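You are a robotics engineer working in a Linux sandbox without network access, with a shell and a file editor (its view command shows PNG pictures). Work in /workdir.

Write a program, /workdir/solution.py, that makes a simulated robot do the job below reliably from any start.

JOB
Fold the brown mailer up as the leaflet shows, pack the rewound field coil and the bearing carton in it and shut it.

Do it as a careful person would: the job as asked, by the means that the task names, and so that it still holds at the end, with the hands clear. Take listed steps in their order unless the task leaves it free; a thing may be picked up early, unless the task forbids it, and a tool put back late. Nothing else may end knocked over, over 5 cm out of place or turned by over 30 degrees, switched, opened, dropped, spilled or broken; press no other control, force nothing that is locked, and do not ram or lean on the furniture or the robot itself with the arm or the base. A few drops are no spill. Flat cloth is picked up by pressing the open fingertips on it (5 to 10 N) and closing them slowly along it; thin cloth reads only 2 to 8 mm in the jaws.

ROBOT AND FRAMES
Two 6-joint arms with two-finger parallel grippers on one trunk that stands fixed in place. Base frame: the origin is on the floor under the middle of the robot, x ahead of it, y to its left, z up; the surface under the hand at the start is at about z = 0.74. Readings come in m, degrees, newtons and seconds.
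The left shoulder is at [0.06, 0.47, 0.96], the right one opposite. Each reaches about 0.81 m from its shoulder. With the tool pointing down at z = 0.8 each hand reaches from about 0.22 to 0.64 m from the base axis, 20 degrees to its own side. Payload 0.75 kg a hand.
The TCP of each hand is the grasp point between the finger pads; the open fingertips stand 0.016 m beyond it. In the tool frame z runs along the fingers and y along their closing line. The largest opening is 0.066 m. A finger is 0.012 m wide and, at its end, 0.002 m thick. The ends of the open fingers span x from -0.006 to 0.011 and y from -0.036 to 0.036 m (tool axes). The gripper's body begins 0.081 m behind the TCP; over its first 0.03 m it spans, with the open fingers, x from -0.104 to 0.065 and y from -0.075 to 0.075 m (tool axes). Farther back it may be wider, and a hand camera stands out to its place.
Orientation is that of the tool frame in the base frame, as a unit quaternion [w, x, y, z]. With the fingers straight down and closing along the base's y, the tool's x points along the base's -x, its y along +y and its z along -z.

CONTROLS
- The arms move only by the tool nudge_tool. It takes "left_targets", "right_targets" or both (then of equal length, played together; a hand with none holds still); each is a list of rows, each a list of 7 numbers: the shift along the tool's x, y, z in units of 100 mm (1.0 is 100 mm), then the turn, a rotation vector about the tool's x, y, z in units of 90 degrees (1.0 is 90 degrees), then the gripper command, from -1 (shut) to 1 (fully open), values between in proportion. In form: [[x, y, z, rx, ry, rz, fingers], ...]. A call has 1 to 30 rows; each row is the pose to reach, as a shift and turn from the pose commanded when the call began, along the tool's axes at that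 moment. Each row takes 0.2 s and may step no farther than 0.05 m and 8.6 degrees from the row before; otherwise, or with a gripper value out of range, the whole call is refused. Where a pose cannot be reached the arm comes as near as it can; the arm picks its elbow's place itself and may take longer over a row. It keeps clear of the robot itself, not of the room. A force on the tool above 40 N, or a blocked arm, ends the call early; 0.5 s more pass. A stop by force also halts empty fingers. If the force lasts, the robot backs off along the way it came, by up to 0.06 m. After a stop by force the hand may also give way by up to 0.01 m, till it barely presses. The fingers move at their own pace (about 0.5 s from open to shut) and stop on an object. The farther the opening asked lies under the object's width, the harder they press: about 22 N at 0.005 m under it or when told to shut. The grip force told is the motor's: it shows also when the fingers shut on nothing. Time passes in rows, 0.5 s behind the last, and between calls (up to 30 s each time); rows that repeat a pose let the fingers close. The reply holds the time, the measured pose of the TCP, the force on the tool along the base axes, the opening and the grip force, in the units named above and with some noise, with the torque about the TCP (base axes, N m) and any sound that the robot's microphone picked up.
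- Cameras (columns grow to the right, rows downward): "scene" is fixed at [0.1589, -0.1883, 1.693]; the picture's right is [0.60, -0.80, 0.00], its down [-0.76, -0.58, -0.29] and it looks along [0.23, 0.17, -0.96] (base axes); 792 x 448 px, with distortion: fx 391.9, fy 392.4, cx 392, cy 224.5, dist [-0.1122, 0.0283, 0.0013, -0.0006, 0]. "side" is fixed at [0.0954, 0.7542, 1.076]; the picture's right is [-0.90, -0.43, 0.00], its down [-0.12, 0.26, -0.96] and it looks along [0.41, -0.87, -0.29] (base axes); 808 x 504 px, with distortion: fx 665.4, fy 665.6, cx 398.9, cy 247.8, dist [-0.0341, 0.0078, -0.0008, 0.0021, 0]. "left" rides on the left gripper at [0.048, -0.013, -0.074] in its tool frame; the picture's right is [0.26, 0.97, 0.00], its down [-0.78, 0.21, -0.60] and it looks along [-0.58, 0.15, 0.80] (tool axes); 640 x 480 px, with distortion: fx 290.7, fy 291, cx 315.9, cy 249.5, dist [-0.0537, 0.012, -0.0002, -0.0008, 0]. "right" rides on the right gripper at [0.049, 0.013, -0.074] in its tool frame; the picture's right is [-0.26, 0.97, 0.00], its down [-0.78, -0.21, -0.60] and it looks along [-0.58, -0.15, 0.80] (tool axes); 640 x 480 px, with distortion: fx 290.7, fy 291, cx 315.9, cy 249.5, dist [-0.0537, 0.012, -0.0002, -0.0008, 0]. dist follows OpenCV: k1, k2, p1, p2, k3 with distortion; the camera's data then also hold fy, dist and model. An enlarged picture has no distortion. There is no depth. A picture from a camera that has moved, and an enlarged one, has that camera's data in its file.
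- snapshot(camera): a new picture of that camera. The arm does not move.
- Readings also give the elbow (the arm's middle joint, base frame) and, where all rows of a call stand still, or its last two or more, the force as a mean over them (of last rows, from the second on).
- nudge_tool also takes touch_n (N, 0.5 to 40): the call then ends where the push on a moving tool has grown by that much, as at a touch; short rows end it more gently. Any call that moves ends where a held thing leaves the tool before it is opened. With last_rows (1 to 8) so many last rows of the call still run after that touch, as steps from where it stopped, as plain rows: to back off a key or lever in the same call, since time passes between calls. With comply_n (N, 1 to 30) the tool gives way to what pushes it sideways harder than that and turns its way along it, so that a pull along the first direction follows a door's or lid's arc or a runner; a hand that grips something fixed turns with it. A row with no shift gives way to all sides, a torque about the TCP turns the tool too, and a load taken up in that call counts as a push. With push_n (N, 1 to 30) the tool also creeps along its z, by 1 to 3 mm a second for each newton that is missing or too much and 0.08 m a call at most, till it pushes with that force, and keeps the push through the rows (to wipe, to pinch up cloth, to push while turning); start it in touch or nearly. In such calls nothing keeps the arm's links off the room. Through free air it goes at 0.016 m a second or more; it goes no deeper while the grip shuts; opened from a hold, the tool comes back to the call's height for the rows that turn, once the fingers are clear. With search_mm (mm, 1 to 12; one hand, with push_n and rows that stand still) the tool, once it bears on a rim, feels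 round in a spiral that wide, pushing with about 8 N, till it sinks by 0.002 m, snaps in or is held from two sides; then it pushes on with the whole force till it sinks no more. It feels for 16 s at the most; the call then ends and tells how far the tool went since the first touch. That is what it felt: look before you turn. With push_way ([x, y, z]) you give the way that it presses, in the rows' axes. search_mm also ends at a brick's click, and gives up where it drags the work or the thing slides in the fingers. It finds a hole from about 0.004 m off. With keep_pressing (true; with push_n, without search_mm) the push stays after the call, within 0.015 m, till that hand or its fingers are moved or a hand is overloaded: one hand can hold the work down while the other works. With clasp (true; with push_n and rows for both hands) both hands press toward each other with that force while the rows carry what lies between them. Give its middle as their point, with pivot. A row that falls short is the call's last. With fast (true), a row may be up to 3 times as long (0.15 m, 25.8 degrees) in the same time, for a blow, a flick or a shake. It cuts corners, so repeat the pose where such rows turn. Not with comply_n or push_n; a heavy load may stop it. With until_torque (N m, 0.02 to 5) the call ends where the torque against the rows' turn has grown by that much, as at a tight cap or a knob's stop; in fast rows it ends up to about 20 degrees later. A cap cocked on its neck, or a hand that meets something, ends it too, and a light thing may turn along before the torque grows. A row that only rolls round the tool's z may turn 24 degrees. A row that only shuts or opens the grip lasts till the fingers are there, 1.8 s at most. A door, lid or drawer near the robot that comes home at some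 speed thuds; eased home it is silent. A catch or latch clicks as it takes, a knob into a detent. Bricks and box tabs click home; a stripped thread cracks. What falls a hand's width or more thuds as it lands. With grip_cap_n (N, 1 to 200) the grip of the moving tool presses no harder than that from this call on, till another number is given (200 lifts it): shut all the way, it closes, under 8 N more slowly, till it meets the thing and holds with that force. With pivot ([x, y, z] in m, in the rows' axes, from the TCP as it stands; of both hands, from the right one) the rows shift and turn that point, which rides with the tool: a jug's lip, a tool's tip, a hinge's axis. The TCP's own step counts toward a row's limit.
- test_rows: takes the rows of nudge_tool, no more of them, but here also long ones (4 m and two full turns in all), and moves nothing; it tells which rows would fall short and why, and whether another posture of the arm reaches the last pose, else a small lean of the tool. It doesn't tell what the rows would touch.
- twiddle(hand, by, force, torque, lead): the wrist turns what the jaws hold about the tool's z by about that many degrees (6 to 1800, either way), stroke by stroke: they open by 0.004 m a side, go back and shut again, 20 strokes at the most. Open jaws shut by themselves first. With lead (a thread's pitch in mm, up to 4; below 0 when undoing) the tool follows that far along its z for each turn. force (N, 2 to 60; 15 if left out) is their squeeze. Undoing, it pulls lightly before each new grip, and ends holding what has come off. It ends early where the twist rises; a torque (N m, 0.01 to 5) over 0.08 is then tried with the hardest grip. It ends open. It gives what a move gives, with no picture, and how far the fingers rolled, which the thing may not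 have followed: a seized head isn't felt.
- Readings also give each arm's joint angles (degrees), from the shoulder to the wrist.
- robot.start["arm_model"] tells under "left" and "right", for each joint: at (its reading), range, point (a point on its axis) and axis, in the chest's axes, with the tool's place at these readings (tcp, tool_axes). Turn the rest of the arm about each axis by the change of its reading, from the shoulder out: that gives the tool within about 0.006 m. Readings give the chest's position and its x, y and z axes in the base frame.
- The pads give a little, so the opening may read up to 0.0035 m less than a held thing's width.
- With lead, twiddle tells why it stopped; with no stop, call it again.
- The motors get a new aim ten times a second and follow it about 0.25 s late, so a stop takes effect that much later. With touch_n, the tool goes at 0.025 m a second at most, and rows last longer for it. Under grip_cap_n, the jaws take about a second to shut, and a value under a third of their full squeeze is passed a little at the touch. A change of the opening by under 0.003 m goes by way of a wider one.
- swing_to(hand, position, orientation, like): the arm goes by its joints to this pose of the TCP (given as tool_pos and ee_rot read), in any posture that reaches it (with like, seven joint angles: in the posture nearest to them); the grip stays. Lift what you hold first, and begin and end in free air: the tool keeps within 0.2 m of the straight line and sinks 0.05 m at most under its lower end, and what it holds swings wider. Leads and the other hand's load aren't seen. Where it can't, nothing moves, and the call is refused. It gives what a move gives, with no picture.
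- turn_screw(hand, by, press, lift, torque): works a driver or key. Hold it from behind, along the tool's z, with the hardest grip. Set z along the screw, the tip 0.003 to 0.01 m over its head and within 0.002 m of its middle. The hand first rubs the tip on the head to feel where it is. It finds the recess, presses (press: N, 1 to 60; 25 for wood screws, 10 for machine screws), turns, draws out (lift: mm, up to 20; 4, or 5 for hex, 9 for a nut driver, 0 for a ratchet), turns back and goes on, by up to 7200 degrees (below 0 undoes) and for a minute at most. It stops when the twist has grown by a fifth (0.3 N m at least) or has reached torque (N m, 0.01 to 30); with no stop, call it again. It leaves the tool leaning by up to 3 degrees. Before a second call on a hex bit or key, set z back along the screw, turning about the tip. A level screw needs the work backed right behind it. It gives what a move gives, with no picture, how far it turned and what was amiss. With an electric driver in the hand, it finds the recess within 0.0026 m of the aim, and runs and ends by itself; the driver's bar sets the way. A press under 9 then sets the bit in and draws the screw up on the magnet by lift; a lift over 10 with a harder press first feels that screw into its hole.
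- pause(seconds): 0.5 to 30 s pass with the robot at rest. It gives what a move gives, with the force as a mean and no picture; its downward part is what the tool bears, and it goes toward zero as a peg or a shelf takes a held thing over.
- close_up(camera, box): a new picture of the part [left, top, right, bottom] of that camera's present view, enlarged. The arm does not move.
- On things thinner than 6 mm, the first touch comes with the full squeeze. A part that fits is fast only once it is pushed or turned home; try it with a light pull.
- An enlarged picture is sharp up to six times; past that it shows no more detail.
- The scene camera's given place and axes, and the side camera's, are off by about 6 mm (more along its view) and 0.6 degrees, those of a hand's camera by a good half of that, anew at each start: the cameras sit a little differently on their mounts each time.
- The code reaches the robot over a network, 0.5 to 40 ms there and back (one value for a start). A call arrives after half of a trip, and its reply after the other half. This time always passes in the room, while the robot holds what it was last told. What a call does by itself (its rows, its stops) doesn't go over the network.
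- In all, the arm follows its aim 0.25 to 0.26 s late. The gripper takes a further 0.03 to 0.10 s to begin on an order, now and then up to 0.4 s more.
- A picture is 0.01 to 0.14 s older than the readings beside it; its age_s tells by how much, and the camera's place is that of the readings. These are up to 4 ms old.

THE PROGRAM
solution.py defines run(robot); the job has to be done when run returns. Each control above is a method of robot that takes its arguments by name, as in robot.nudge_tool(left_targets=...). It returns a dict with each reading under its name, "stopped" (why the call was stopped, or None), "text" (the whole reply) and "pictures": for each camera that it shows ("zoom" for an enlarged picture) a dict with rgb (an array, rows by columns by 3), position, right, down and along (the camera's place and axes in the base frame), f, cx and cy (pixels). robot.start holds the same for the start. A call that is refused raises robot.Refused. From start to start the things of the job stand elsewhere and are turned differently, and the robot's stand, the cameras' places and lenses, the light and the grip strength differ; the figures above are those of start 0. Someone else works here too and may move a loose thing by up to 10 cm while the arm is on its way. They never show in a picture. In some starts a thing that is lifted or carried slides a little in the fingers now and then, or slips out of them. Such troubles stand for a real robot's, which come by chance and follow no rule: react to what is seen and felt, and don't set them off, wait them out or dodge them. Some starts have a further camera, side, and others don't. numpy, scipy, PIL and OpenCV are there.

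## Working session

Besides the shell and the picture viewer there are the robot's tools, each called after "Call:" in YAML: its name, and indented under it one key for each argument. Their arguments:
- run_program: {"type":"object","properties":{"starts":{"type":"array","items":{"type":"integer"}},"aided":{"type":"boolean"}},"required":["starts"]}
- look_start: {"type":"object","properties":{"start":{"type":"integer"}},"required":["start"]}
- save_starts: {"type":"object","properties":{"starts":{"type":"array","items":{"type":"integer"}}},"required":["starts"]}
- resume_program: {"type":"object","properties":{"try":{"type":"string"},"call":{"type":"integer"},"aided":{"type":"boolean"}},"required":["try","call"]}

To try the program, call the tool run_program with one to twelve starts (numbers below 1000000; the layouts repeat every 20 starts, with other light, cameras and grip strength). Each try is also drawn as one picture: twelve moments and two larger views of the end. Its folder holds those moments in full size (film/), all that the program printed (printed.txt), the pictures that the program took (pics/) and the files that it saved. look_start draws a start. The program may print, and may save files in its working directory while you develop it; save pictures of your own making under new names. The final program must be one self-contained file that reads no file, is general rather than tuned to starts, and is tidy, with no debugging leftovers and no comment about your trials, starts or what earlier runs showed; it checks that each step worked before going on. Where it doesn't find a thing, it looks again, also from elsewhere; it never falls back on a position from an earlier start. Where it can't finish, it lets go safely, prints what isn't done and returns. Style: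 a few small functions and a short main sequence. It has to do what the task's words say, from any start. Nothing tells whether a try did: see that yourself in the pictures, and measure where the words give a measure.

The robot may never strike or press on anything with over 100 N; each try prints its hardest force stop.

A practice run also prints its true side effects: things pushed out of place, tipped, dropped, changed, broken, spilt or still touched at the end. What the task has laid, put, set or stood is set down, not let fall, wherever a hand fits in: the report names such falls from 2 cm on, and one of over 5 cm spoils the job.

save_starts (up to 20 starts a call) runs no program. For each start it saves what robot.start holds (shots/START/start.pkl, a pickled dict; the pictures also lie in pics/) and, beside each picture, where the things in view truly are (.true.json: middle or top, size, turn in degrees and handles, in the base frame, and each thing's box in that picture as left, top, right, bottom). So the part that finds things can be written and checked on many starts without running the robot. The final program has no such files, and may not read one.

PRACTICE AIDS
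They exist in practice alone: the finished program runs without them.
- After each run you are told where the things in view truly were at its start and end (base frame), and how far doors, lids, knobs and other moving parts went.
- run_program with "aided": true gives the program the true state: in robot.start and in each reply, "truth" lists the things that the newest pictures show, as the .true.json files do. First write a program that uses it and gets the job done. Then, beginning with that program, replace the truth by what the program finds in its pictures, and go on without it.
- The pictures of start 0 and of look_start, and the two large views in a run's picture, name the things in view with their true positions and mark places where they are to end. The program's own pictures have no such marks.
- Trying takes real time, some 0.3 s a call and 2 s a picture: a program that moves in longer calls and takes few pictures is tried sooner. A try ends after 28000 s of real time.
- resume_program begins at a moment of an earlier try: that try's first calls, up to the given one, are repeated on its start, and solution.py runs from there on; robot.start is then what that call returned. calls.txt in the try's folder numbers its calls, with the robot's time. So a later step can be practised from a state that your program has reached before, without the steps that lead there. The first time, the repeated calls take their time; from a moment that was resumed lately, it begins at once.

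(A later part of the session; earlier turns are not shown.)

Call:
run_program:
  starts: [4,8,12,13]
  aided: true

```text
start 4: the program ran to its end; ended at 673 s after 337 calls; force stops 4, the hardest at 42 N; side effects: none; picture: runs/050_start4/film.png
truly, at the start (base frame, m): brown mailer middle [0.412, 0.117, 0.741], turned -58.0 degrees; rewound field coil middle [0.37, -0.232, 0.748], turned -41.0 degrees; brown mailer inside top [0.416, 0.119, 0.743], turned -58.0 degrees; bearing carton middle [0.576, -0.221, 0.748], turned 27.0 degrees; brown mailer front wall middle [0.338, 0.07, 0.741], turned to 0.0 degrees (shut 90.0, open 0.0); brown mailer left front ear middle [0.278, 0.168, 0.741], turned to -0.0 degrees (shut 90.0, open 0.0); brown mailer left outer wall middle [0.346, 0.223, 0.741], turned to -0.0 degrees (shut 90.0, open 0.0); brown mailer right front ear middle [0.401, -0.026, 0.741], turned to -0.0 degrees (shut 90.0, open 0.0); brown mailer left wall top middle [0.327, 0.252, 0.741], turned to 0.0 degrees (shut 90.0, open 0.0); brown mailer left inner wall middle [0.309, 0.281, 0.741], turned to 0.0 degrees (shut 90.0, open 0.0); brown mailer right outer wall middle [0.479, 0.012, 0.741], turned to -0.0 degrees (shut 90.0, open 0.0); brown mailer back wall middle [0.487, 0.164, 0.741], turned to -0.0 degrees (shut 90.0, open 0.0); brown mailer left back ear middle [0.424, 0.261, 0.741], turned to 0.0 degrees (shut 90.0, open 0.0); brown mailer right wall top middle [0.498, -0.018, 0.741], turned to 0.0 degrees (shut 90.0, open 0.0); brown mailer right back ear middle [0.547, 0.066, 0.741], turned to 0.0 degrees (shut 90.0, open 0.0); brown mailer right inner wall middle [0.516, -0.047, 0.741], turned to 0.0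 degrees (shut 90.0, open 0.0)
truly, at the end (base frame, m): brown mailer middle [0.343, 0.039, 0.741], turned -92.0 degrees; rewound field coil middle [0.37, -0.232, 0.748], turned -41.0 degrees; brown mailer inside top [0.347, 0.039, 0.743], turned -92.0 degrees; bearing carton middle [0.576, -0.221, 0.748], turned 27.0 degrees; brown mailer left wall top middle [0.347, 0.17, 0.795], turned to 50.1 degrees (shut 90.0, open 0.0); brown mailer left inner wall middle [0.347, 0.147, 0.819], turned to 34.3 degrees (shut 90.0, open 0.0); brown mailer left lid wing middle [0.42, 0.141, 0.859], turned to -0.5 degrees (shut 90.0, open 0.0); brown mailer right lid wing middle [0.412, -0.069, 0.859], turned to 0.3 degrees (shut 90.0, open 0.0); brown mailer right inner wall middle [0.336, -0.155, 0.743], turned to 1.1 degrees (shut 90.0, open 0.0); brown mailer left outer wall middle [0.347, 0.152, 0.767], turned to 52.1 degrees (shut 90.0, open 0.0); red link plug middle [0.36, 0.399, 0.762], turned -90.0 degrees; brown mailer left back ear middle [0.382, 0.128, 0.775], turned to 89.8 degrees (shut 90.0, open 0.0); brown mailer left front ear middle [0.311, 0.127, 0.774], turned to 97.7 degrees (shut 90.0, open 0.0); brown mailer right wall top middle [0.337, -0.121, 0.742], turned to 1.0 degrees (shut 90.0, open 0.0); yellow pilot lamp middle [0.42, 0.401, 0.763], turned -90.0 degrees; brown mailer right outer wall middle [0.338, -0.086, 0.742], turned to 0.3 degrees (shut 90.0, open 0.0)
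truly, parts that move: brown mailer front wall turns from 90 (shut) to 0 (open) degrees: 0 at the start, 0 to 147.1 on the way, 84.8 at the end; brown mailer left front ear turns from 90 (shut) to 0 (open) degrees: -0 at the start, -27.9 to 163.8 on the way, 97.7 at the end; brown mailer left outer wall turns from 90 (shut) to 0 (open) degrees: -0 at the start, -1 to 92.4 on the way, 52.1 at the end; brown mailer right front ear turns from 90 (shut) to 0 (open) degrees: -0 at the start, -27.9 to 147.5 on the way, 87.6 at the end; brown mailer left wall top turns from 90 (shut) to 0 (open) degrees: 0 at the start, -0.6 to 93.1 on the way, 50.1 at the end; brown mailer left inner wall turns from 90 (shut) to 0 (open) degrees: 0 at the start, 0 to 117.4 on the way, 34.3 at the end; brown mailer right outer wall turns from 90 (shut) to 0 (open) degrees: -0 at the start, -0.1 to 4.3 on the way, 0.3 at the end; brown mailer back wall turns from 90 (shut) to 0 (open) degrees: -0 at the start, -0.1 to 143.4 on the way, 82.1 at the end
cal True [0.7 1.6] 0.26
STOP 66 stopped in row 6 (left hand): the force on the tool passed its limit at 40 N (the readings are from after the stop); the commanded pose is now the measured one []
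raise_front: a move ended early: stopped in row 6 (left hand): the force on the tool passed its limit at 40 N (the readings are from after the stop); the commanded pose is now the measured one
STOP 278 stopped in row 3 (left hand): the force on the tool passed its limit at 40 N (the readings are from after the stop); the commanded pose is now the measured one []
close_side: a move ended early: stopped in row 3 (left hand): the force on the tool passed its limit at 40 N (the readings are from after the stop); the commanded pose is now the measured one
STOP 310 stopped in row 3 (left hand): the force on the tool passed its limit at 42 N (the readings are from after the stop); the commanded pose is now the measured one []
close_side: a move ended early: stopped in row 3 (left hand): the force on the tool passed its limit at 42 N (the readings are from after the stop); the commanded pose is now the measured one
STOP 329 stopped in row 2 (left hand): the force on the tool passed its limit at 40 N (the readings are from after the stop); the commanded pose is now the measured one []
close_side: a move ended early: stopped in row 2 (left hand): the force on the tool passed its limit at 40 N (the readings are from after the stop); the commanded pose is now the measured one
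FAIL could not roll the left wall in
last done: square moves: warm front front front front front back back back earsL earsR square sideL sideL sideL sideL sideL sideL

start 8: the program ran to its end; ended at 481 s after 275 calls; force stops 0; side effects: none; picture: runs/050_start8/film.png
truly, at the start (base frame, m): brown mailer middle [0.327, -0.017, 0.741], turned -86.0 degrees; rewound field coil middle [0.544, -0.228, 0.748], turned -84.0 degrees; brown mailer inside top [0.331, -0.016, 0.743], turned -86.0 degrees; bearing carton middle [0.383, -0.321, 0.748], turned 1.0 degrees; brown mailer left outer wall middle [0.318, 0.108, 0.741], turned to -0.0 degrees (shut 90.0, open 0.0); brown mailer back wall middle [0.415, -0.011, 0.741], turned to -0.0 degrees (shut 90.0, open 0.0); brown mailer left back ear middle [0.405, 0.104, 0.741], turned to 0.0 degrees (shut 90.0, open 0.0); brown mailer left wall top middle [0.316, 0.143, 0.741], turned to 0.0 degrees (shut 90.0, open 0.0); brown mailer front wall middle [0.239, -0.022, 0.741], turned to -0.0 degrees (shut 90.0, open 0.0); brown mailer left front ear middle [0.232, 0.092, 0.741], turned to -0.0 degrees (shut 90.0, open 0.0); brown mailer left inner wall middle [0.314, 0.177, 0.741], turned to 0.0 degrees (shut 90.0, open 0.0); brown mailer left lid wing middle [0.494, 0.1, 0.741], turned to 0.0 degrees (shut 90.0, open 0.0); brown mailer lid middle [0.501, -0.005, 0.741], turned to -0.0 degrees (shut 90.0, open 0.0); brown mailer right inner wall middle [0.34, -0.21, 0.741], turned to 0.0 degrees (shut 90.0, open 0.0); brown mailer right back ear middle [0.421, -0.125, 0.741], turned to 0.0 degrees (shut 90.0, open 0.0); brown mailer right outer wall middle [0.335, -0.141, 0.741], turned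 to -0.0 degrees (shut 90.0, open 0.0)
truly, at the end (base frame, m): brown mailer middle [0.399, 0.015, 0.742], turned -77.0 degrees; rewound field coil middle [0.544, -0.228, 0.748], turned -84.0 degrees; brown mailer inside top [0.403, 0.016, 0.743], turned -77.0 degrees; bearing carton middle [0.383, -0.321, 0.748], turned 1.0 degrees; red link plug middle [0.359, 0.304, 0.762], turned -91.0 degrees; yellow pilot lamp middle [0.419, 0.304, 0.763], turned -92.0 degrees; blue link plug middle [0.36, 0.35, 0.762], turned -91.0 degrees; brown mailer left inner wall middle [0.356, 0.204, 0.742], turned to 0.4 degrees (shut 90.0, open 0.0); red pilot lamp middle [0.42, 0.348, 0.763], turned -91.0 degrees; brown mailer right front ear middle [0.363, -0.111, 0.771], turned to -8.5 degrees (shut 90.0, open 0.0); lamp block middle [0.39, 0.35, 0.747], turned -92.0 degrees; yellow link plug middle [0.361, 0.396, 0.762], turned -91.0 degrees; brown mailer left wall top middle [0.364, 0.171, 0.742], turned to 0.4 degrees (shut 90.0, open 0.0); brown mailer right inner wall middle [0.442, -0.174, 0.742], turned to 0.2 degrees (shut 90.0, open 0.0); green pilot lamp middle [0.421, 0.392, 0.763], turned -91.0 degrees; brown mailer right wall top middle [0.434, -0.141, 0.742], turned to 0.1 degrees (shut 90.0, open 0.0)
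truly, parts that move: brown mailer left outer wall turns from 90 (shut) to 0 (open) degrees: -0 at the start, -0.2 to 2.1 on the way, 1.7 at the end; brown mailer back wall turns from 90 (shut) to 0 (open) degrees: -0 at the start, -0.8 to 6.1 on the way, 1.4 at the end; brown mailer left back ear turns from 90 (shut) to 0 (open) degrees: 0 at the start, 0 to 0.4 on the way, 0.3 at the end; brown mailer left wall top turns from 90 (shut) to 0 (open) degrees: 0 at the start, -0.4 to 0.6 on the way, 0.4 at the end; brown mailer front wall turns from 90 (shut) to 0 (open) degrees: -0 at the start, -0 to 144.1 on the way, 85 at the end; brown mailer left front ear turns from 90 (shut) to 0 (open) degrees: -0 at the start, -21.2 to -0 on the way, -6.7 at the end; brown mailer left inner wall turns from 90 (shut) to 0 (open) degrees: 0 at the start, 0 to 0.5 on the way, 0.4 at the end; brown mailer left lid wing turns from 90 (shut) to 0 (open) degrees: 0 at the start, 0 to 1.9 on the way, 1.3 at the end
cal True [1.8 0.2] 0.4
STOP 113 None ['left hand out of reach, approached as far as the arm can']
raise_back: a move ended early: row 2 (row 2: the arm would meet the robot's body; short by 0.009 m and 1.0 degrees)
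STOP 151 None ['left hand out of reach, approached as far as the arm can']
raise_back: a move ended early: row 2 (row 2: the arm would meet the robot's body; short by 0.01 m and 1.0 degrees)
STOP 188 None ['left hand out of reach, approached as far as the arm can']
raise_back: a move ended early: row 2 (row 2: the arm would meet the robot's body; short by 0.012 m and 2.0 degrees)
STOP 226 None ['left hand out of reach, approached as far as the arm can']
raise_back: a move ended early: row 2 (row 2: the arm would meet the robot's body; short by 0.014 m and 2.0 degrees)
STOP 266 None ['left hand out of reach, approached as far as the arm can']
raise_back: a move ended early: row 2 (row 2: the arm would meet the robot's body; short by 0.015 m and 2.0 degrees)
FAIL could not fold the back wall up
last done: front moves: warm front front front front back back back back back back back back back back

start 12: the program ran to its end; ended at 289 s after 161 calls; force stops 0; side effects: none; picture: runs/050_start12/film.png
truly, at the start (base frame, m): brown mailer middle [0.325, 0.065, 0.741], turned -58.0 degrees; rewound field coil middle [0.327, -0.199, 0.748], turned -5.0 degrees; brown mailer inside top [0.329, 0.067, 0.743], turned -58.0 degrees; bearing carton middle [0.461, -0.206, 0.748], turned 80.0 degrees; brown mailer back wall middle [0.4, 0.112, 0.741], turned to -0.0 degrees (shut 90.0, open 0.0); brown mailer left outer wall middle [0.259, 0.171, 0.741], turned to -0.0 degrees (shut 90.0, open 0.0); brown mailer left back ear middle [0.337, 0.208, 0.741], turned to 0.0 degrees (shut 90.0, open 0.0); brown mailer front wall middle [0.251, 0.018, 0.741], turned to 0.0 degrees (shut 90.0, open 0.0); brown mailer left wall top middle [0.24,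 0.2, 0.741], turned to 0.0 degrees (shut 90.0, open 0.0); brown mailer left front ear middle [0.191, 0.116, 0.741], turned to -0.0 degrees (shut 90.0, open 0.0); brown mailer lid middle [0.473, 0.158, 0.741], turned to -0.0 degrees (shut 90.0, open 0.0); brown mailer right back ear middle [0.46, 0.014, 0.741], turned to 0.0 degrees (shut 90.0, open 0.0); brown mailer left lid wing middle [0.417, 0.247, 0.741], turned to 0.0 degrees (shut 90.0, open 0.0); brown mailer right outer wall middle [0.392, -0.041, 0.741], turned to -0.0 degrees (shut 90.0, open 0.0); brown mailer left inner wall middle [0.222, 0.229, 0.741], turned to 0.0 degrees (shut 90.0, open 0.0); brown mailer right front ear middle [0.313, -0.079, 0.741], turned to -0.0 degrees (shut 90.0, open 0.0)
truly, at the end (base frame, m): brown mailer middle [0.345, -0.03, 0.741], turned -89.0 degrees; rewound field coil middle [0.261, -0.214, 0.748], turned 25.0 degrees; brown mailer inside top [0.349, -0.029, 0.743], turned -89.0 degrees; bearing carton middle [0.464, -0.211, 0.748], turned 79.0 degrees; brown mailer left inner wall middle [0.342, 0.165, 0.742], turned to 0.6 degrees (shut 90.0, open 0.0); brown mailer left wall top middle [0.342, 0.13, 0.742], turned to 0.4 degrees (shut 90.0, open 0.0); brown mailer left front ear middle [0.281, 0.084, 0.771], turned to -8.5 degrees (shut 90.0, open 0.0); brown mailer left outer wall middle [0.343, 0.095, 0.742], turned to 0.2 degrees (shut 90.0, open 0.0); brown mailer right lid wing middle [0.521, -0.132, 0.745], turned to 1.0 degrees (shut 90.0, open 0.0); brown mailer left back ear middle [0.43, 0.087, 0.742], turned to 0.8 degrees (shut 90.0, open 0.0); brown mailer right back ear middle [0.433, -0.143, 0.742], turned to 0.3 degrees (shut 90.0, open 0.0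); brown mailer lid middle [0.519, -0.027, 0.745], turned to 1.4 degrees (shut 90.0, open 0.0); brown mailer tuck flap middle [0.602, -0.026, 0.749], turned to 1.8 degrees (shut 90.0, open 0.0); brown mailer left lid wing middle [0.518, 0.078, 0.745], turned to 1.1 degrees (shut 90.0, open 0.0); brown mailer back wall middle [0.433, -0.028, 0.742], turned to 0.8 degrees (shut 90.0, open 0.0); yellow pilot lamp middle [0.32, 0.401, 0.763], turned -90.0 degrees
truly, parts that move: brown mailer back wall turns from 90 (shut) to 0 (open) degrees: -0 at the start, -0.1 to 5.5 on the way, 0.8 at the end; brown mailer left outer wall turns from 90 (shut) to 0 (open) degrees: -0 at the start, -0 to 2.2 on the way, 0.2 at the end; brown mailer left back ear turns from 90 (shut) to 0 (open) degrees: 0 at the start, 0 to 0.9 on the way, 0.8 at the end; brown mailer front wall turns from 90 (shut) to 0 (open) degrees: 0 at the start, 0 to 145.7 on the way, 86.1 at the end; brown mailer left wall top turns from 90 (shut) to 0 (open) degrees: 0 at the start, -0.4 to 0.4 on the way, 0.4 at the end; brown mailer left front ear turns from 90 (shut) to 0 (open) degrees: -0 at the start, -25.8 to -0 on the way, -8.5 at the end; brown mailer lid turns from 90 (shut) to 0 (open) degrees: -0 at the start, -0 to 1.8 on the way, 1.4 at the end; brown mailer right back ear turns from 90 (shut) to 0 (open) degrees: 0 at the start, 0 to 0.4 on the way, 0.3 at the end
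cal True [4.5 3.6] 0.77
STOP 117 None ['left hand out of reach, approached as far as the arm can']
raise_back: a move ended early: row 2 (row 2: the arm would meet the robot's body; short by 0.006 m and 1.0 degrees)
STOP 156 None ['left hand out of reach, approached as far as the arm can']
raise_back: a move ended early: row 2 (row 2: the arm would meet the robot's body; short by 0.009 m and 1.0 degrees)
STOP 161 None ['right hand out of reach, approached as far as the arm can']
FAIL a move ended early: row 13 (row 13: the arm can't take that pose from this posture; short by 0.006 m and 5.0 degrees)
last done: front moves: warm front front front front back back back

start 13: the program ran to its end; ended at 500 s after 290 calls; force stops 1, the hardest at 47 N; side effects: none; picture: runs/050_start13/film.png
truly, at the start (base frame, m): brown mailer middle [0.286, -0.042, 0.741], turned -57.0 degrees; rewound field coil middle [0.484, -0.219, 0.748], turned 115.0 degrees; brown mailer inside top [0.289, -0.04, 0.743], turned -57.0 degrees; bearing carton middle [0.246, -0.235, 0.748], turned 39.0 degrees; brown mailer back wall middle [0.36, 0.006, 0.741], turned to -0.0 degrees (shut 90.0, open 0.0); brown mailer left outer wall middle [0.218, 0.063, 0.741], turned to -0.0 degrees (shut 90.0, open 0.0); brown mailer left back ear middle [0.296, 0.102, 0.741], turned to 0.0 degrees (shut 90.0, open 0.0); brown mailer left wall top middle [0.199, 0.093, 0.741], turned to 0.0 degrees (shut 90.0, open 0.0); brown mailer front wall middle [0.212, -0.089, 0.741], turned to 0.0 degrees (shut 90.0, open 0.0); brown mailer left front ear middle [0.151, 0.008, 0.741], turned to -0.0 degrees (shut 90.0, open 0.0); brown mailer lid middle [0.433, 0.053, 0.741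], turned to -0.0 degrees (shut 90.0, open 0.0); brown mailer left inner wall middle [0.181, 0.121, 0.741], turned to 0.0 degrees (shut 90.0, open 0.0); brown mailer left lid wing middle [0.376, 0.141, 0.741], turned to 0.0 degrees (shut 90.0, open 0.0); brown mailer right back ear middle [0.421, -0.091, 0.741], turned to 0.0 degrees (shut 90.0, open 0.0); brown mailer right outer wall middle [0.354, -0.147, 0.741], turned to -0.0 degrees (shut 90.0, open 0.0); brown mailer right front ear middle [0.275, -0.185, 0.741], turned to -0.0 degrees (shut 90.0, open 0.0)
truly, at the end (base frame, m): brown mailer middle [0.343, -0.039, 0.742], turned -91.0 degrees; rewound field coil middle [0.484, -0.219, 0.748], turned 115.0 degrees; brown mailer inside top [0.347, -0.039, 0.743], turned -91.0 degrees; bearing carton middle [0.246, -0.235, 0.748], turned 39.0 degrees; brown mailer right inner wall middle [0.34, -0.233, 0.742], turned to -0.1 degrees (shut 90.0, open 0.0); brown mailer right wall top middle [0.341, -0.199, 0.742], turned to -0.1 degrees (shut 90.0, open 0.0); yellow pilot lamp middle [0.32, 0.351, 0.763], turned -90.0 degrees; brown mailer right front ear middle [0.279, -0.153, 0.771], turned to -8.7 degrees (shut 90.0, open 0.0); brown mailer right outer wall middle [0.341, -0.164, 0.742], turned to 0.1 degrees (shut 90.0, open 0.0); red link plug middle [0.26, 0.349, 0.762], turned -90.0 degrees; brown mailer right back ear middle [0.428, -0.155, 0.742], turned to 0.2 degrees (shut 90.0, open 0.0); red pilot lamp middle [0.32, 0.395, 0.763], turned -90.0 degrees; brown mailer left inner wall middle [0.345, 0.155, 0.743], turned to 0.8 degrees (shut 90.0, open 0.0); blue link plug middle [0.26, 0.395, 0.762], turned -90.0 degrees; lamp block middle [0.29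, 0.395, 0.747], turned -90.0 degrees; brown mailer left wall top middle [0.345, 0.121, 0.742], turned to 0.7 degrees (shut 90.0, open 0.0)
truly, parts that move: brown mailer back wall turns from 90 (shut) to 0 (open) degrees: -0 at the start, -0.2 to 7.6 on the way, 1.5 at the end; brown mailer left outer wall turns from 90 (shut) to 0 (open) degrees: -0 at the start, -0 to 2.2 on the way, 1.7 at the end; brown mailer left back ear turns from 90 (shut) to 0 (open) degrees: 0 at the start, 0 to 0.4 on the way, 0.4 at the end; brown mailer left wall top turns from 90 (shut) to 0 (open) degrees: 0 at the start, -0.5 to 0.9 on the way, 0.7 at the end; brown mailer front wall turns from 90 (shut) to 0 (open) degrees: 0 at the start, 0 to 145.9 on the way, 86.1 at the end; brown mailer left front ear turns from 90 (shut) to 0 (open) degrees: -0 at the start, -26.2 to 0.1 on the way, -8.6 at the end; brown mailer lid turns from 90 (shut) to 0 (open) degrees: -0 at the start, -0 to 2.3 on the way, 1 at the end; brown mailer left inner wall turns from 90 (shut) to 0 (open) degrees: 0 at the start, 0 to 0.8 on the way, 0.8 at the end
cal True [-4.7 -2.4] 0.35
STOP 35 stopped in row 23 (left hand): the force on the tool passed its limit at 47 N (the readings are from after the stop); the commanded pose is now the measured one []
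drag: a move ended early: stopped in row 23 (left hand): the force on the tool passed its limit at 47 N (the readings are from after the stop); the commanded pose is now the measured one
STOP 127 None ['left hand out of reach, approached as far as the arm can']
raise_back: a move ended early: row 1 (row 1: the arm would meet the robot's body; short by 0.012 m and 2.0 degrees)
STOP 164 None ['left hand out of reach, approached as far as the arm can']
raise_back: a move ended early: row 2 (row 2: the arm would meet the robot's body; short by 0.013 m and 2.0 degrees)
STOP 203 None ['left hand out of reach, approached as far as the arm can']
raise_back: a move ended early: row 2 (row 2: the arm would meet the robot's body; short by 0.009 m and 1.0 degrees)
STOP 242 None ['left hand out of reach, approached as far as the arm can']
raise_back: a move ended early: row 1 (row 1: the arm would meet the robot's body; short by 0.012 m and 2.0 degrees)
STOP 281 None ['left hand out of reach, approached as far as the arm can']
raise_back: a move ended early: row 2 (row 2: the arm would meet the robot's body; short by 0.013 m and 1.0 degrees)
FAIL could not fold the back wall up
last done: front moves: warm front front front front front back back back back back back back back back back
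```

```bash
cd /workdir; ls; wc -l src/*.py; cat src/a_arm.py
```

```text
__pycache__
ed.py
kin.py
last.sh
lib.py
mk.py
mont.py
old
pics
rep.py
runs
shots
sim.py
solution.py
src
start0
survey.pkl
tmp
vis0.py
  321 src/a_arm.py
   88 src/b_box.py
  235 src/c_see.py
  332 src/d_ops.py
  135 src/e_close.py
   71 src/x_main.py
   83 src/y_dev.py
   20 src/z_steps.py
 1285 total
"""Fold the brown mailer, pack the field coil and the bearing carton in it, and shut it.

Lengths are in mm. The mailer's frame has its origin under the middle of the floor panel, u toward
the lid, v to the left and z up. Moves are written for the left hand and mirrored for the right.
"""
from collections import namedtuple

import cv2
import numpy as np
from scipy.ndimage import map_coordinates
from scipy.optimize import least_squares
from scipy.spatial.transform import Rotation

rad = np.radians
X, Y, Z = np.eye(3)


class Trouble(Exception):
    """A step that could not be done."""


def turn(vector):
    return Rotation.from_rotvec(vector).as_matrix()


def rotvec(matrix):
    return Rotation.from_matrix(matrix).as_rotvec()


def about(axis, degrees):
    return turn(np.multiply(axis, rad(degrees)))


def cos(degrees):
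    return np.cos(rad(degrees))


def sin(degrees):
    return np.sin(rad(degrees))


# ---------------------------------------------------------------- arms

UPPER_ARM, FOREARM, HAND = np.array([59.55, 0, 300]), 300, 199.8
LIMITS = rad([[-175, -104, 18, -175, -105, -175], [175, 70, 178, 175, 126, 175]])
STIFFNESS = 1000 * np.array([43, 265, 227, 10.4, 60, 10.4])
TIP = np.array([2.5, 0, 15.6])
OPEN = 66
TABLE = 740
MIDDLE = np.array([350, 0, 850])

# A tool's place and axes, the jaws' opening, and the force and torque that the tool is to exert there.
Pose = namedtuple("Pose", "place axes grip load", defaults=[np.zeros(6)])


def chain(side, q):
    """The tool's place and axes, and each joint's place and axis."""
    shoulder = np.array([60, 470 * side, 960])
    waist = turn(Z * q[0])
    upper = waist @ turn(Y * q[1])
    fore = upper @ turn(Y * q[2])
    rolled = fore @ turn(Z * q[3])
    tool = rolled @ turn(Y * q[4]) @ turn(Z * q[5])
    elbow = shoulder + upper @ UPPER_ARM
    wrist = elbow + fore[:, 2] * FOREARM
    places = np.array([shoulder, shoulder, elbow, wrist, wrist, wrist])
    axes = np.array([Z, waist[:, 1], waist[:, 1], fore[:, 2], rolled[:, 1], tool[:, 2]])
    return wrist + tool[:, 2] * HAND, tool, places, axes


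def forward(side, q):
    return chain(side, q)[:2]


def jacobian(side, q):
    p, _, places, axes = chain(side, q)
    return np.vstack([np.cross(axes, p - places).T, axes.T])


def inverse(side, p, R, near):
    """The joint angles for a pose; of the wrist's two postures, the one nearer to `near`."""
    w = p - R[:, 2] * HAND - [60, 470 * side, 960]
    upper, kink = np.linalg.norm(UPPER_ARM), np.arctan2(UPPER_ARM[0], UPPER_ARM[2])
    bend = np.arccos(np.clip((w @ w - upper ** 2 - FOREARM ** 2) / (2 * upper * FOREARM), -1, 1))
    waist = np.arctan2(w[1], w[0])
    lift = np.arctan2(np.hypot(*w[:2]), w[2]) - np.arctan2(FOREARM * np.sin(bend), upper + FOREARM * np.cos(bend))
    W = (turn(Z * waist) @ turn(Y * (lift + bend))).T @ R
    postures = [np.array([waist, lift - kink, bend + kink, np.arctan2(s * W[1, 2], s * W[0, 2]),
                          s * np.arccos(np.clip(W[2, 2], -1, 1)), np.arctan2(s * W[2, 1], -s * W[2, 0])]) for s in (1, -1)]
    return min(postures, key=lambda q: np.linalg.norm(q - near))


def gap(a, b):
    """Shift and turn that lead from pose b to pose a."""
    return np.r_[a[0] - b[0], rotvec(a[1] @ b[1].T)]


class Arm:
    """One arm, with its errors of build and a running estimate of how its soft joints trail their commands.

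    The errors are the joints' zeros (6 numbers), the stand's shift (3) and tilt (2), and the
    camera's shift (3) and turn (3). The estimate holds the error of the remembered command (6 numbers), each joint's friction
    band (6) and steady lag (6), and what the arm's weight adds to lag (3) and band (2).
    """

    def __init__(self, name, reply):
        self.name, self.side = name, 1 if name == "left" else -1
        self.errors, self.way, self.grip = np.zeros(17), np.zeros(6), OPEN
        self.state = np.r_[np.zeros(6), rad([.15, .7, .45, .25, .2, .2]), np.zeros(11)]
        self.doubt = np.diag(rad([0] * 6 + [.06, .2, .15, .1, .1, .1, .05, .2, .15, .05, .1, .05,
                                            .5, .3, .2, .2, .2]) ** 2)
        self.read(reply)
        self.restart()

    def read(self, reply):
        q = rad(np.delete(reply[self.name + "_joint angles"], 2)) * [self.side * -1, 1, 1, self.side * -1, 1, self.side * -1]
        told = (1000 * np.array(reply[self.name + "_tool_pos"]),
                Rotation.from_quat(np.roll(reply[self.name + "_ee_rot"], -1)).as_matrix())
        weight = np.array([10] * 3 + [1000] * 3)
        self.q = q + np.linalg.lstsq(np.vstack([jacobian(self.side, q) * weight[:, None], 2000 * np.eye(6)]),
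                                     np.r_[gap(told, forward(self.side, q)) * weight, np.zeros(6)], rcond=None)[0]
        self.opening = 1000 * reply[self.name + "_opening"]

    def restart(self):
        """Take up from where the arm stands, as the robot does after a stop."""
        self.goal, self.sent, self.load = self.q.copy(), forward(self.side, self.q), np.zeros(6)
        self.shift(np.zeros(3))

    def shift(self, miss):
        """Put a miss down to the remembered command, which is in doubt from then on."""
        self.sent = self.sent[0] + miss, self.sent[1]
        self.doubt[:6], self.doubt[:, :6] = 0, 0
        self.doubt[:6, :6] = np.diag([4] * 3 + [.01] * 3) ** 2

    def lag_terms(self, q, way):
        p, R, places, axes = chain(self.side, q)
        lever = -np.cross(axes, p - 120 * R[:, 2] - places)[:, 2] / [1, 500, 300, 1, 80, 1]
        weight = np.zeros((6, 5))
        weight[[1, 2, 4], [0, 1, 2]] = lever[[1, 2, 4]]
        weight[[1, 2], [3, 4]] = way[1:3] * (1 - abs(lever[1:3]))
        return np.hstack([-np.diag(way), np.eye(6), weight])

    def command(self, q, way, load):
        """Joint command under which the arm comes to q and exerts this load there."""
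        return q - self.lag_terms(q, way) @ self.state[6:] + jacobian(self.side, q).T @ load / STIFFNESS

    def learn(self, before):
        """Kalman update from a stop in free air."""
        moved = ((abs(self.q - before) > rad(.1)) | ((self.goal - self.q) * self.way > 0)) & (self.way != 0)
        here, J = forward(self.side, self.q), jacobian(self.side, self.q)
        carry = np.eye(6)
        carry[:3, 3:] = np.cross(here[0] - MIDDLE, np.eye(3))
        H = np.hstack([carry, J @ self.lag_terms(self.q, self.way)])
        noise = J * (rad([.05, .12, .1, .12, .1, .12]) * np.where(moved, 1, 8)) ** 2 @ J.T
        self.doubt += np.diag(rad([0] * 6 + [.005] * 6 + [.01, .03, .03, .02, .02, .02] + [0] * 5) ** 2)
        gain = self.doubt @ H.T @ np.linalg.inv(H @ self.doubt @ H.T + noise + np.diag([.2] * 3 + [.001] * 3) ** 2)
        self.state += gain @ (gap(here, self.sent) - H @ self.state)
        self.doubt -= gain @ H @ self.doubt
        fix = carry @ self.state[:6]
        self.sent = self.sent[0] + fix[:3], turn(fix[3:]) @ self.sent[1]
        self.state[:6] = 0

    def stand(self):
        shoulder, tilt = np.array([60, 470 * self.side, 960]), turn(np.r_[self.errors[9:11], 0])
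        return shoulder + self.errors[6:9] - tilt @ shoulder, tilt

    def tool(self, q):
        """Where the tool truly is at these joint readings."""
        (shift, tilt), (p, R) = self.stand(), forward(self.side, q + self.errors[:6])
        return shift + tilt @ p, tilt @ R

    def joints(self, pose, near):
        """The joint readings for a pose; where a joint would pass its limit, the hand leans a little instead."""
        shift, tilt = self.stand()
        q = inverse(self.side, tilt.T @ (pose[0] - shift), tilt.T @ pose[1], near) - self.errors[:6]
        for _ in range(4):
            over = q - np.clip(q, *LIMITS)
            if not over.any():
                break
            rows = np.vstack([np.diag([1] * 3 + [20] * 3) @ jacobian(self.side, q), np.diag(1e4 * (over != 0))])
            q -= np.linalg.lstsq(rows, np.r_[np.zeros(6), 1e4 * over], rcond=None)[0]
        miss = gap(self.tool(q), pose)
        if np.linalg.norm(miss[:3]) > 5 or np.linalg.norm(miss[3:]) > rad(12):
            raise Trouble(f"a place is out of the {self.name} arm's reach")
        return q

    def actual(self):
        return Pose(*self.tool(self.q), self.grip, self.load)

    def aim(self):
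        return Pose(*self.tool(self.goal), self.grip, self.load)

    def line(self, poses, step):
        """Joint rows along straight lines through the poses."""
        rows, q, (p0, R0, _, f0) = [], self.goal, self.aim()
        for p, R, g, f in poses:
            w = rotvec(R0.T @ R)
            n = max(1, int(np.ceil(max(np.linalg.norm(p - p0) / step, np.linalg.norm(w) / rad(7.5)) - .01)))
            for t in np.arange(1, n + 1) / n:
                q = self.joints((p0 + (p - p0) * t, R0 @ turn(w * t)), q)
                rows.append((q, g, f0 + (f - f0) * t))
            p0, R0, f0 = p, R, f
        return rows


class Rig:
    """Both arms: turns lists of poses into calls of the robot."""

    def __init__(self, robot):
        self.robot, self.reply, self.clicks = robot, robot.start, 0
        self.arms = self.left, self.right = Arm("left", robot.start), Arm("right", robot.start)

    def take(self, reply):
        self.reply, self.clicks = reply, self.clicks + str(reply.get("heard")).count("click")
        self.left.read(reply)
        self.right.read(reply)

    def send(self, plans, **options):
        """Play rows of (command, goal, way, grip, load), cut up into the steps that the robot takes."""
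        rows, last = [], {arm: inverse(arm.side, *arm.sent, arm.goal) for arm in plans}
        for k in range(max(map(len, plans.values()))):
            row = {arm: plan[min(k, len(plan) - 1)] for arm, plan in plans.items()}
            steps = [gap(forward(arm.side, row[arm][0]), forward(arm.side, last[arm])) for arm in plans]
            n = max(1, *(int(np.ceil(max(np.linalg.norm(s[:3]) / 46, np.linalg.norm(s[3:]) / rad(8.1)))) for s in steps))
            rows += [{arm: (last[arm] + (row[arm][0] - last[arm]) * j / n, *row[arm][1:]) for arm in plans}
                     for j in range(1, n + 1)]
            last = {arm: row[arm][0] for arm in plans}
        for first in range(0, len(rows), 30):
            targets = {arm.name + "_targets": [] for arm in plans}
            for arm in plans:
                p0, R0 = arm.sent
                for row in rows[first:first + 30]:
                    command, arm.goal, arm.way, arm.grip, arm.load = row[arm]
                    p, R = arm.sent = forward(arm.side, command)
                    targets[arm.name + "_targets"].append(
                        np.r_[R0.T @ (p - p0) / 100, rotvec(R0.T @ R) / rad(90), np.clip(2 * arm.grip / OPEN - 1, -1, 1)].tolist())
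            self.take(self.robot.nudge_tool(**targets, **options))
            short = [why for key, why in self.reply.items() if "out of reach" in key]
            if short or self.reply["stopped"]:
                for arm in plans:
                    arm.restart()
                if short or "left the tool" not in self.reply["stopped"]:
                    raise Trouble(f"a move ended early: {short[0] if short else self.reply['stopped']}")
                reached = np.argmin([sum(np.linalg.norm(row[arm][1] - arm.q) for arm in plans) for row in rows[first:first + 30]])
                return self.send({arm: [row[arm] for row in rows[first + reached:]] for arm in plans}, **options)

    def play(self, paths, rest=False, free=False, **options):
        """Follow joint rows. rest: end with the joints' friction unloaded; free: the path ends in
        free air, where lag can be learned."""
        plans = {}
        for arm, rows in paths.items():
            way, mark, plans[arm] = arm.way, arm.q, []
            for q, grip, load in rows + rows[-1:] * free:
                moves = abs(q - mark) > rad(.04)
                way, mark = np.where(moves, np.sign(q - mark), way), np.where(moves, q, mark)
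                plans[arm].append((arm.command(q, way, load), q, way, grip, load))
            if rest:
                plans[arm].append((arm.command(q, 0 * way, load), q, 0 * way, grip, load))
        before = {arm: arm.q for arm in paths}
        self.send(plans, **options)
        for arm in paths if free else ():
            arm.learn(before[arm])

    def move(self, arm, *poses, step=40, **options):
        self.play({arm: arm.line(poses, step)}, **options)

    def swing(self, targets, flipped=()):
        """Go through free air by the joints, both arms at once if both are given. The arms named
        in `flipped` end with the wrist bent upward."""
        paths = {}
        for arm, pose in targets.items():
            q = arm.joints(pose, np.eye(6)[4] * (-999 if arm in flipped else 999))
            steps = jacobian(arm.side, (q + arm.goal) / 2) @ (q - arm.goal)
            n = 1 + int(max(np.linalg.norm(steps[:3]) / 42, np.linalg.norm(steps[3:]) / rad(7.4)))
            share = np.tile(np.arange(1, n + 1)[:, None] / n, 6)
            if q[4] * arm.goal[4] < 0:  # the forearm must not roll while the wrist passes through straight
                before, at, after = np.sort(np.clip((rad([-16, 0, 16]) - arm.goal[4]) / (q - arm.goal)[4], .01, .99))
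                share[:, 3] = np.interp(share[:, 3], [0, before, after, 1], [0, at, at, 1])
            paths[arm] = [(arm.goal + (q - arm.goal) * row, pose.grip, pose.load) for row in share]
        self.play(paths, free=True, grip_cap_n=200)

    def reach(self, arm, *poses, within=.8, step=40):
        """Move through free air and trim the last pose until the arm truly stands there."""
        self.move(arm, *poses, step=step, free=True)
        for _ in range(3):
            if np.linalg.norm(arm.actual()[0] - poses[-1][0]) < within:
                break
            self.move(arm, poses[-1], free=True)

    def steer(self, paths, step=6, most=14):
        """Move against the card's springs, and add to the commands till the hands are as low as they should be."""
        added = dict.fromkeys(paths, 0)
        for _ in range(5):
            self.play({arm: arm.line(poses, step) for arm, poses in paths.items()})
            high = {arm: (arm.actual().place - poses[-1].place)[2] for arm, poses in paths.items()}
            if max(map(abs, high.values())) < 2:
                return
            for arm in paths:
                added[arm] += high[arm]
                arm.shift(high[arm] * Z)
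            if max(added.values()) > most:
                raise Trouble("something is in the hand's way")
            paths = {arm: poses[-1:] for arm, poses in paths.items()}

    def press(self, arm, load):
        """Exert another load where the arm stands."""
        self.send({arm: [(arm.command(arm.goal, np.zeros(6), load), arm.goal, np.zeros(6), arm.grip, load)]})

    def jaws(self, arm, opening, **options):
        """Move the fingers alone, and wait till they stand."""
        for _ in range(4):
            before = arm.opening
            self.take(self.robot.nudge_tool(**{arm.name + "_targets": [[0] * 6 + [2 * opening / OPEN - 1]] * 2}, **options))
            arm.grip = opening
            if self.reply["stopped"]:
                arm.restart()
            if abs(arm.opening - before) < .5 or abs(arm.opening - opening) < 1:
                break

    def wait(self, seconds):
        self.take(self.robot.pause(seconds=seconds))
```

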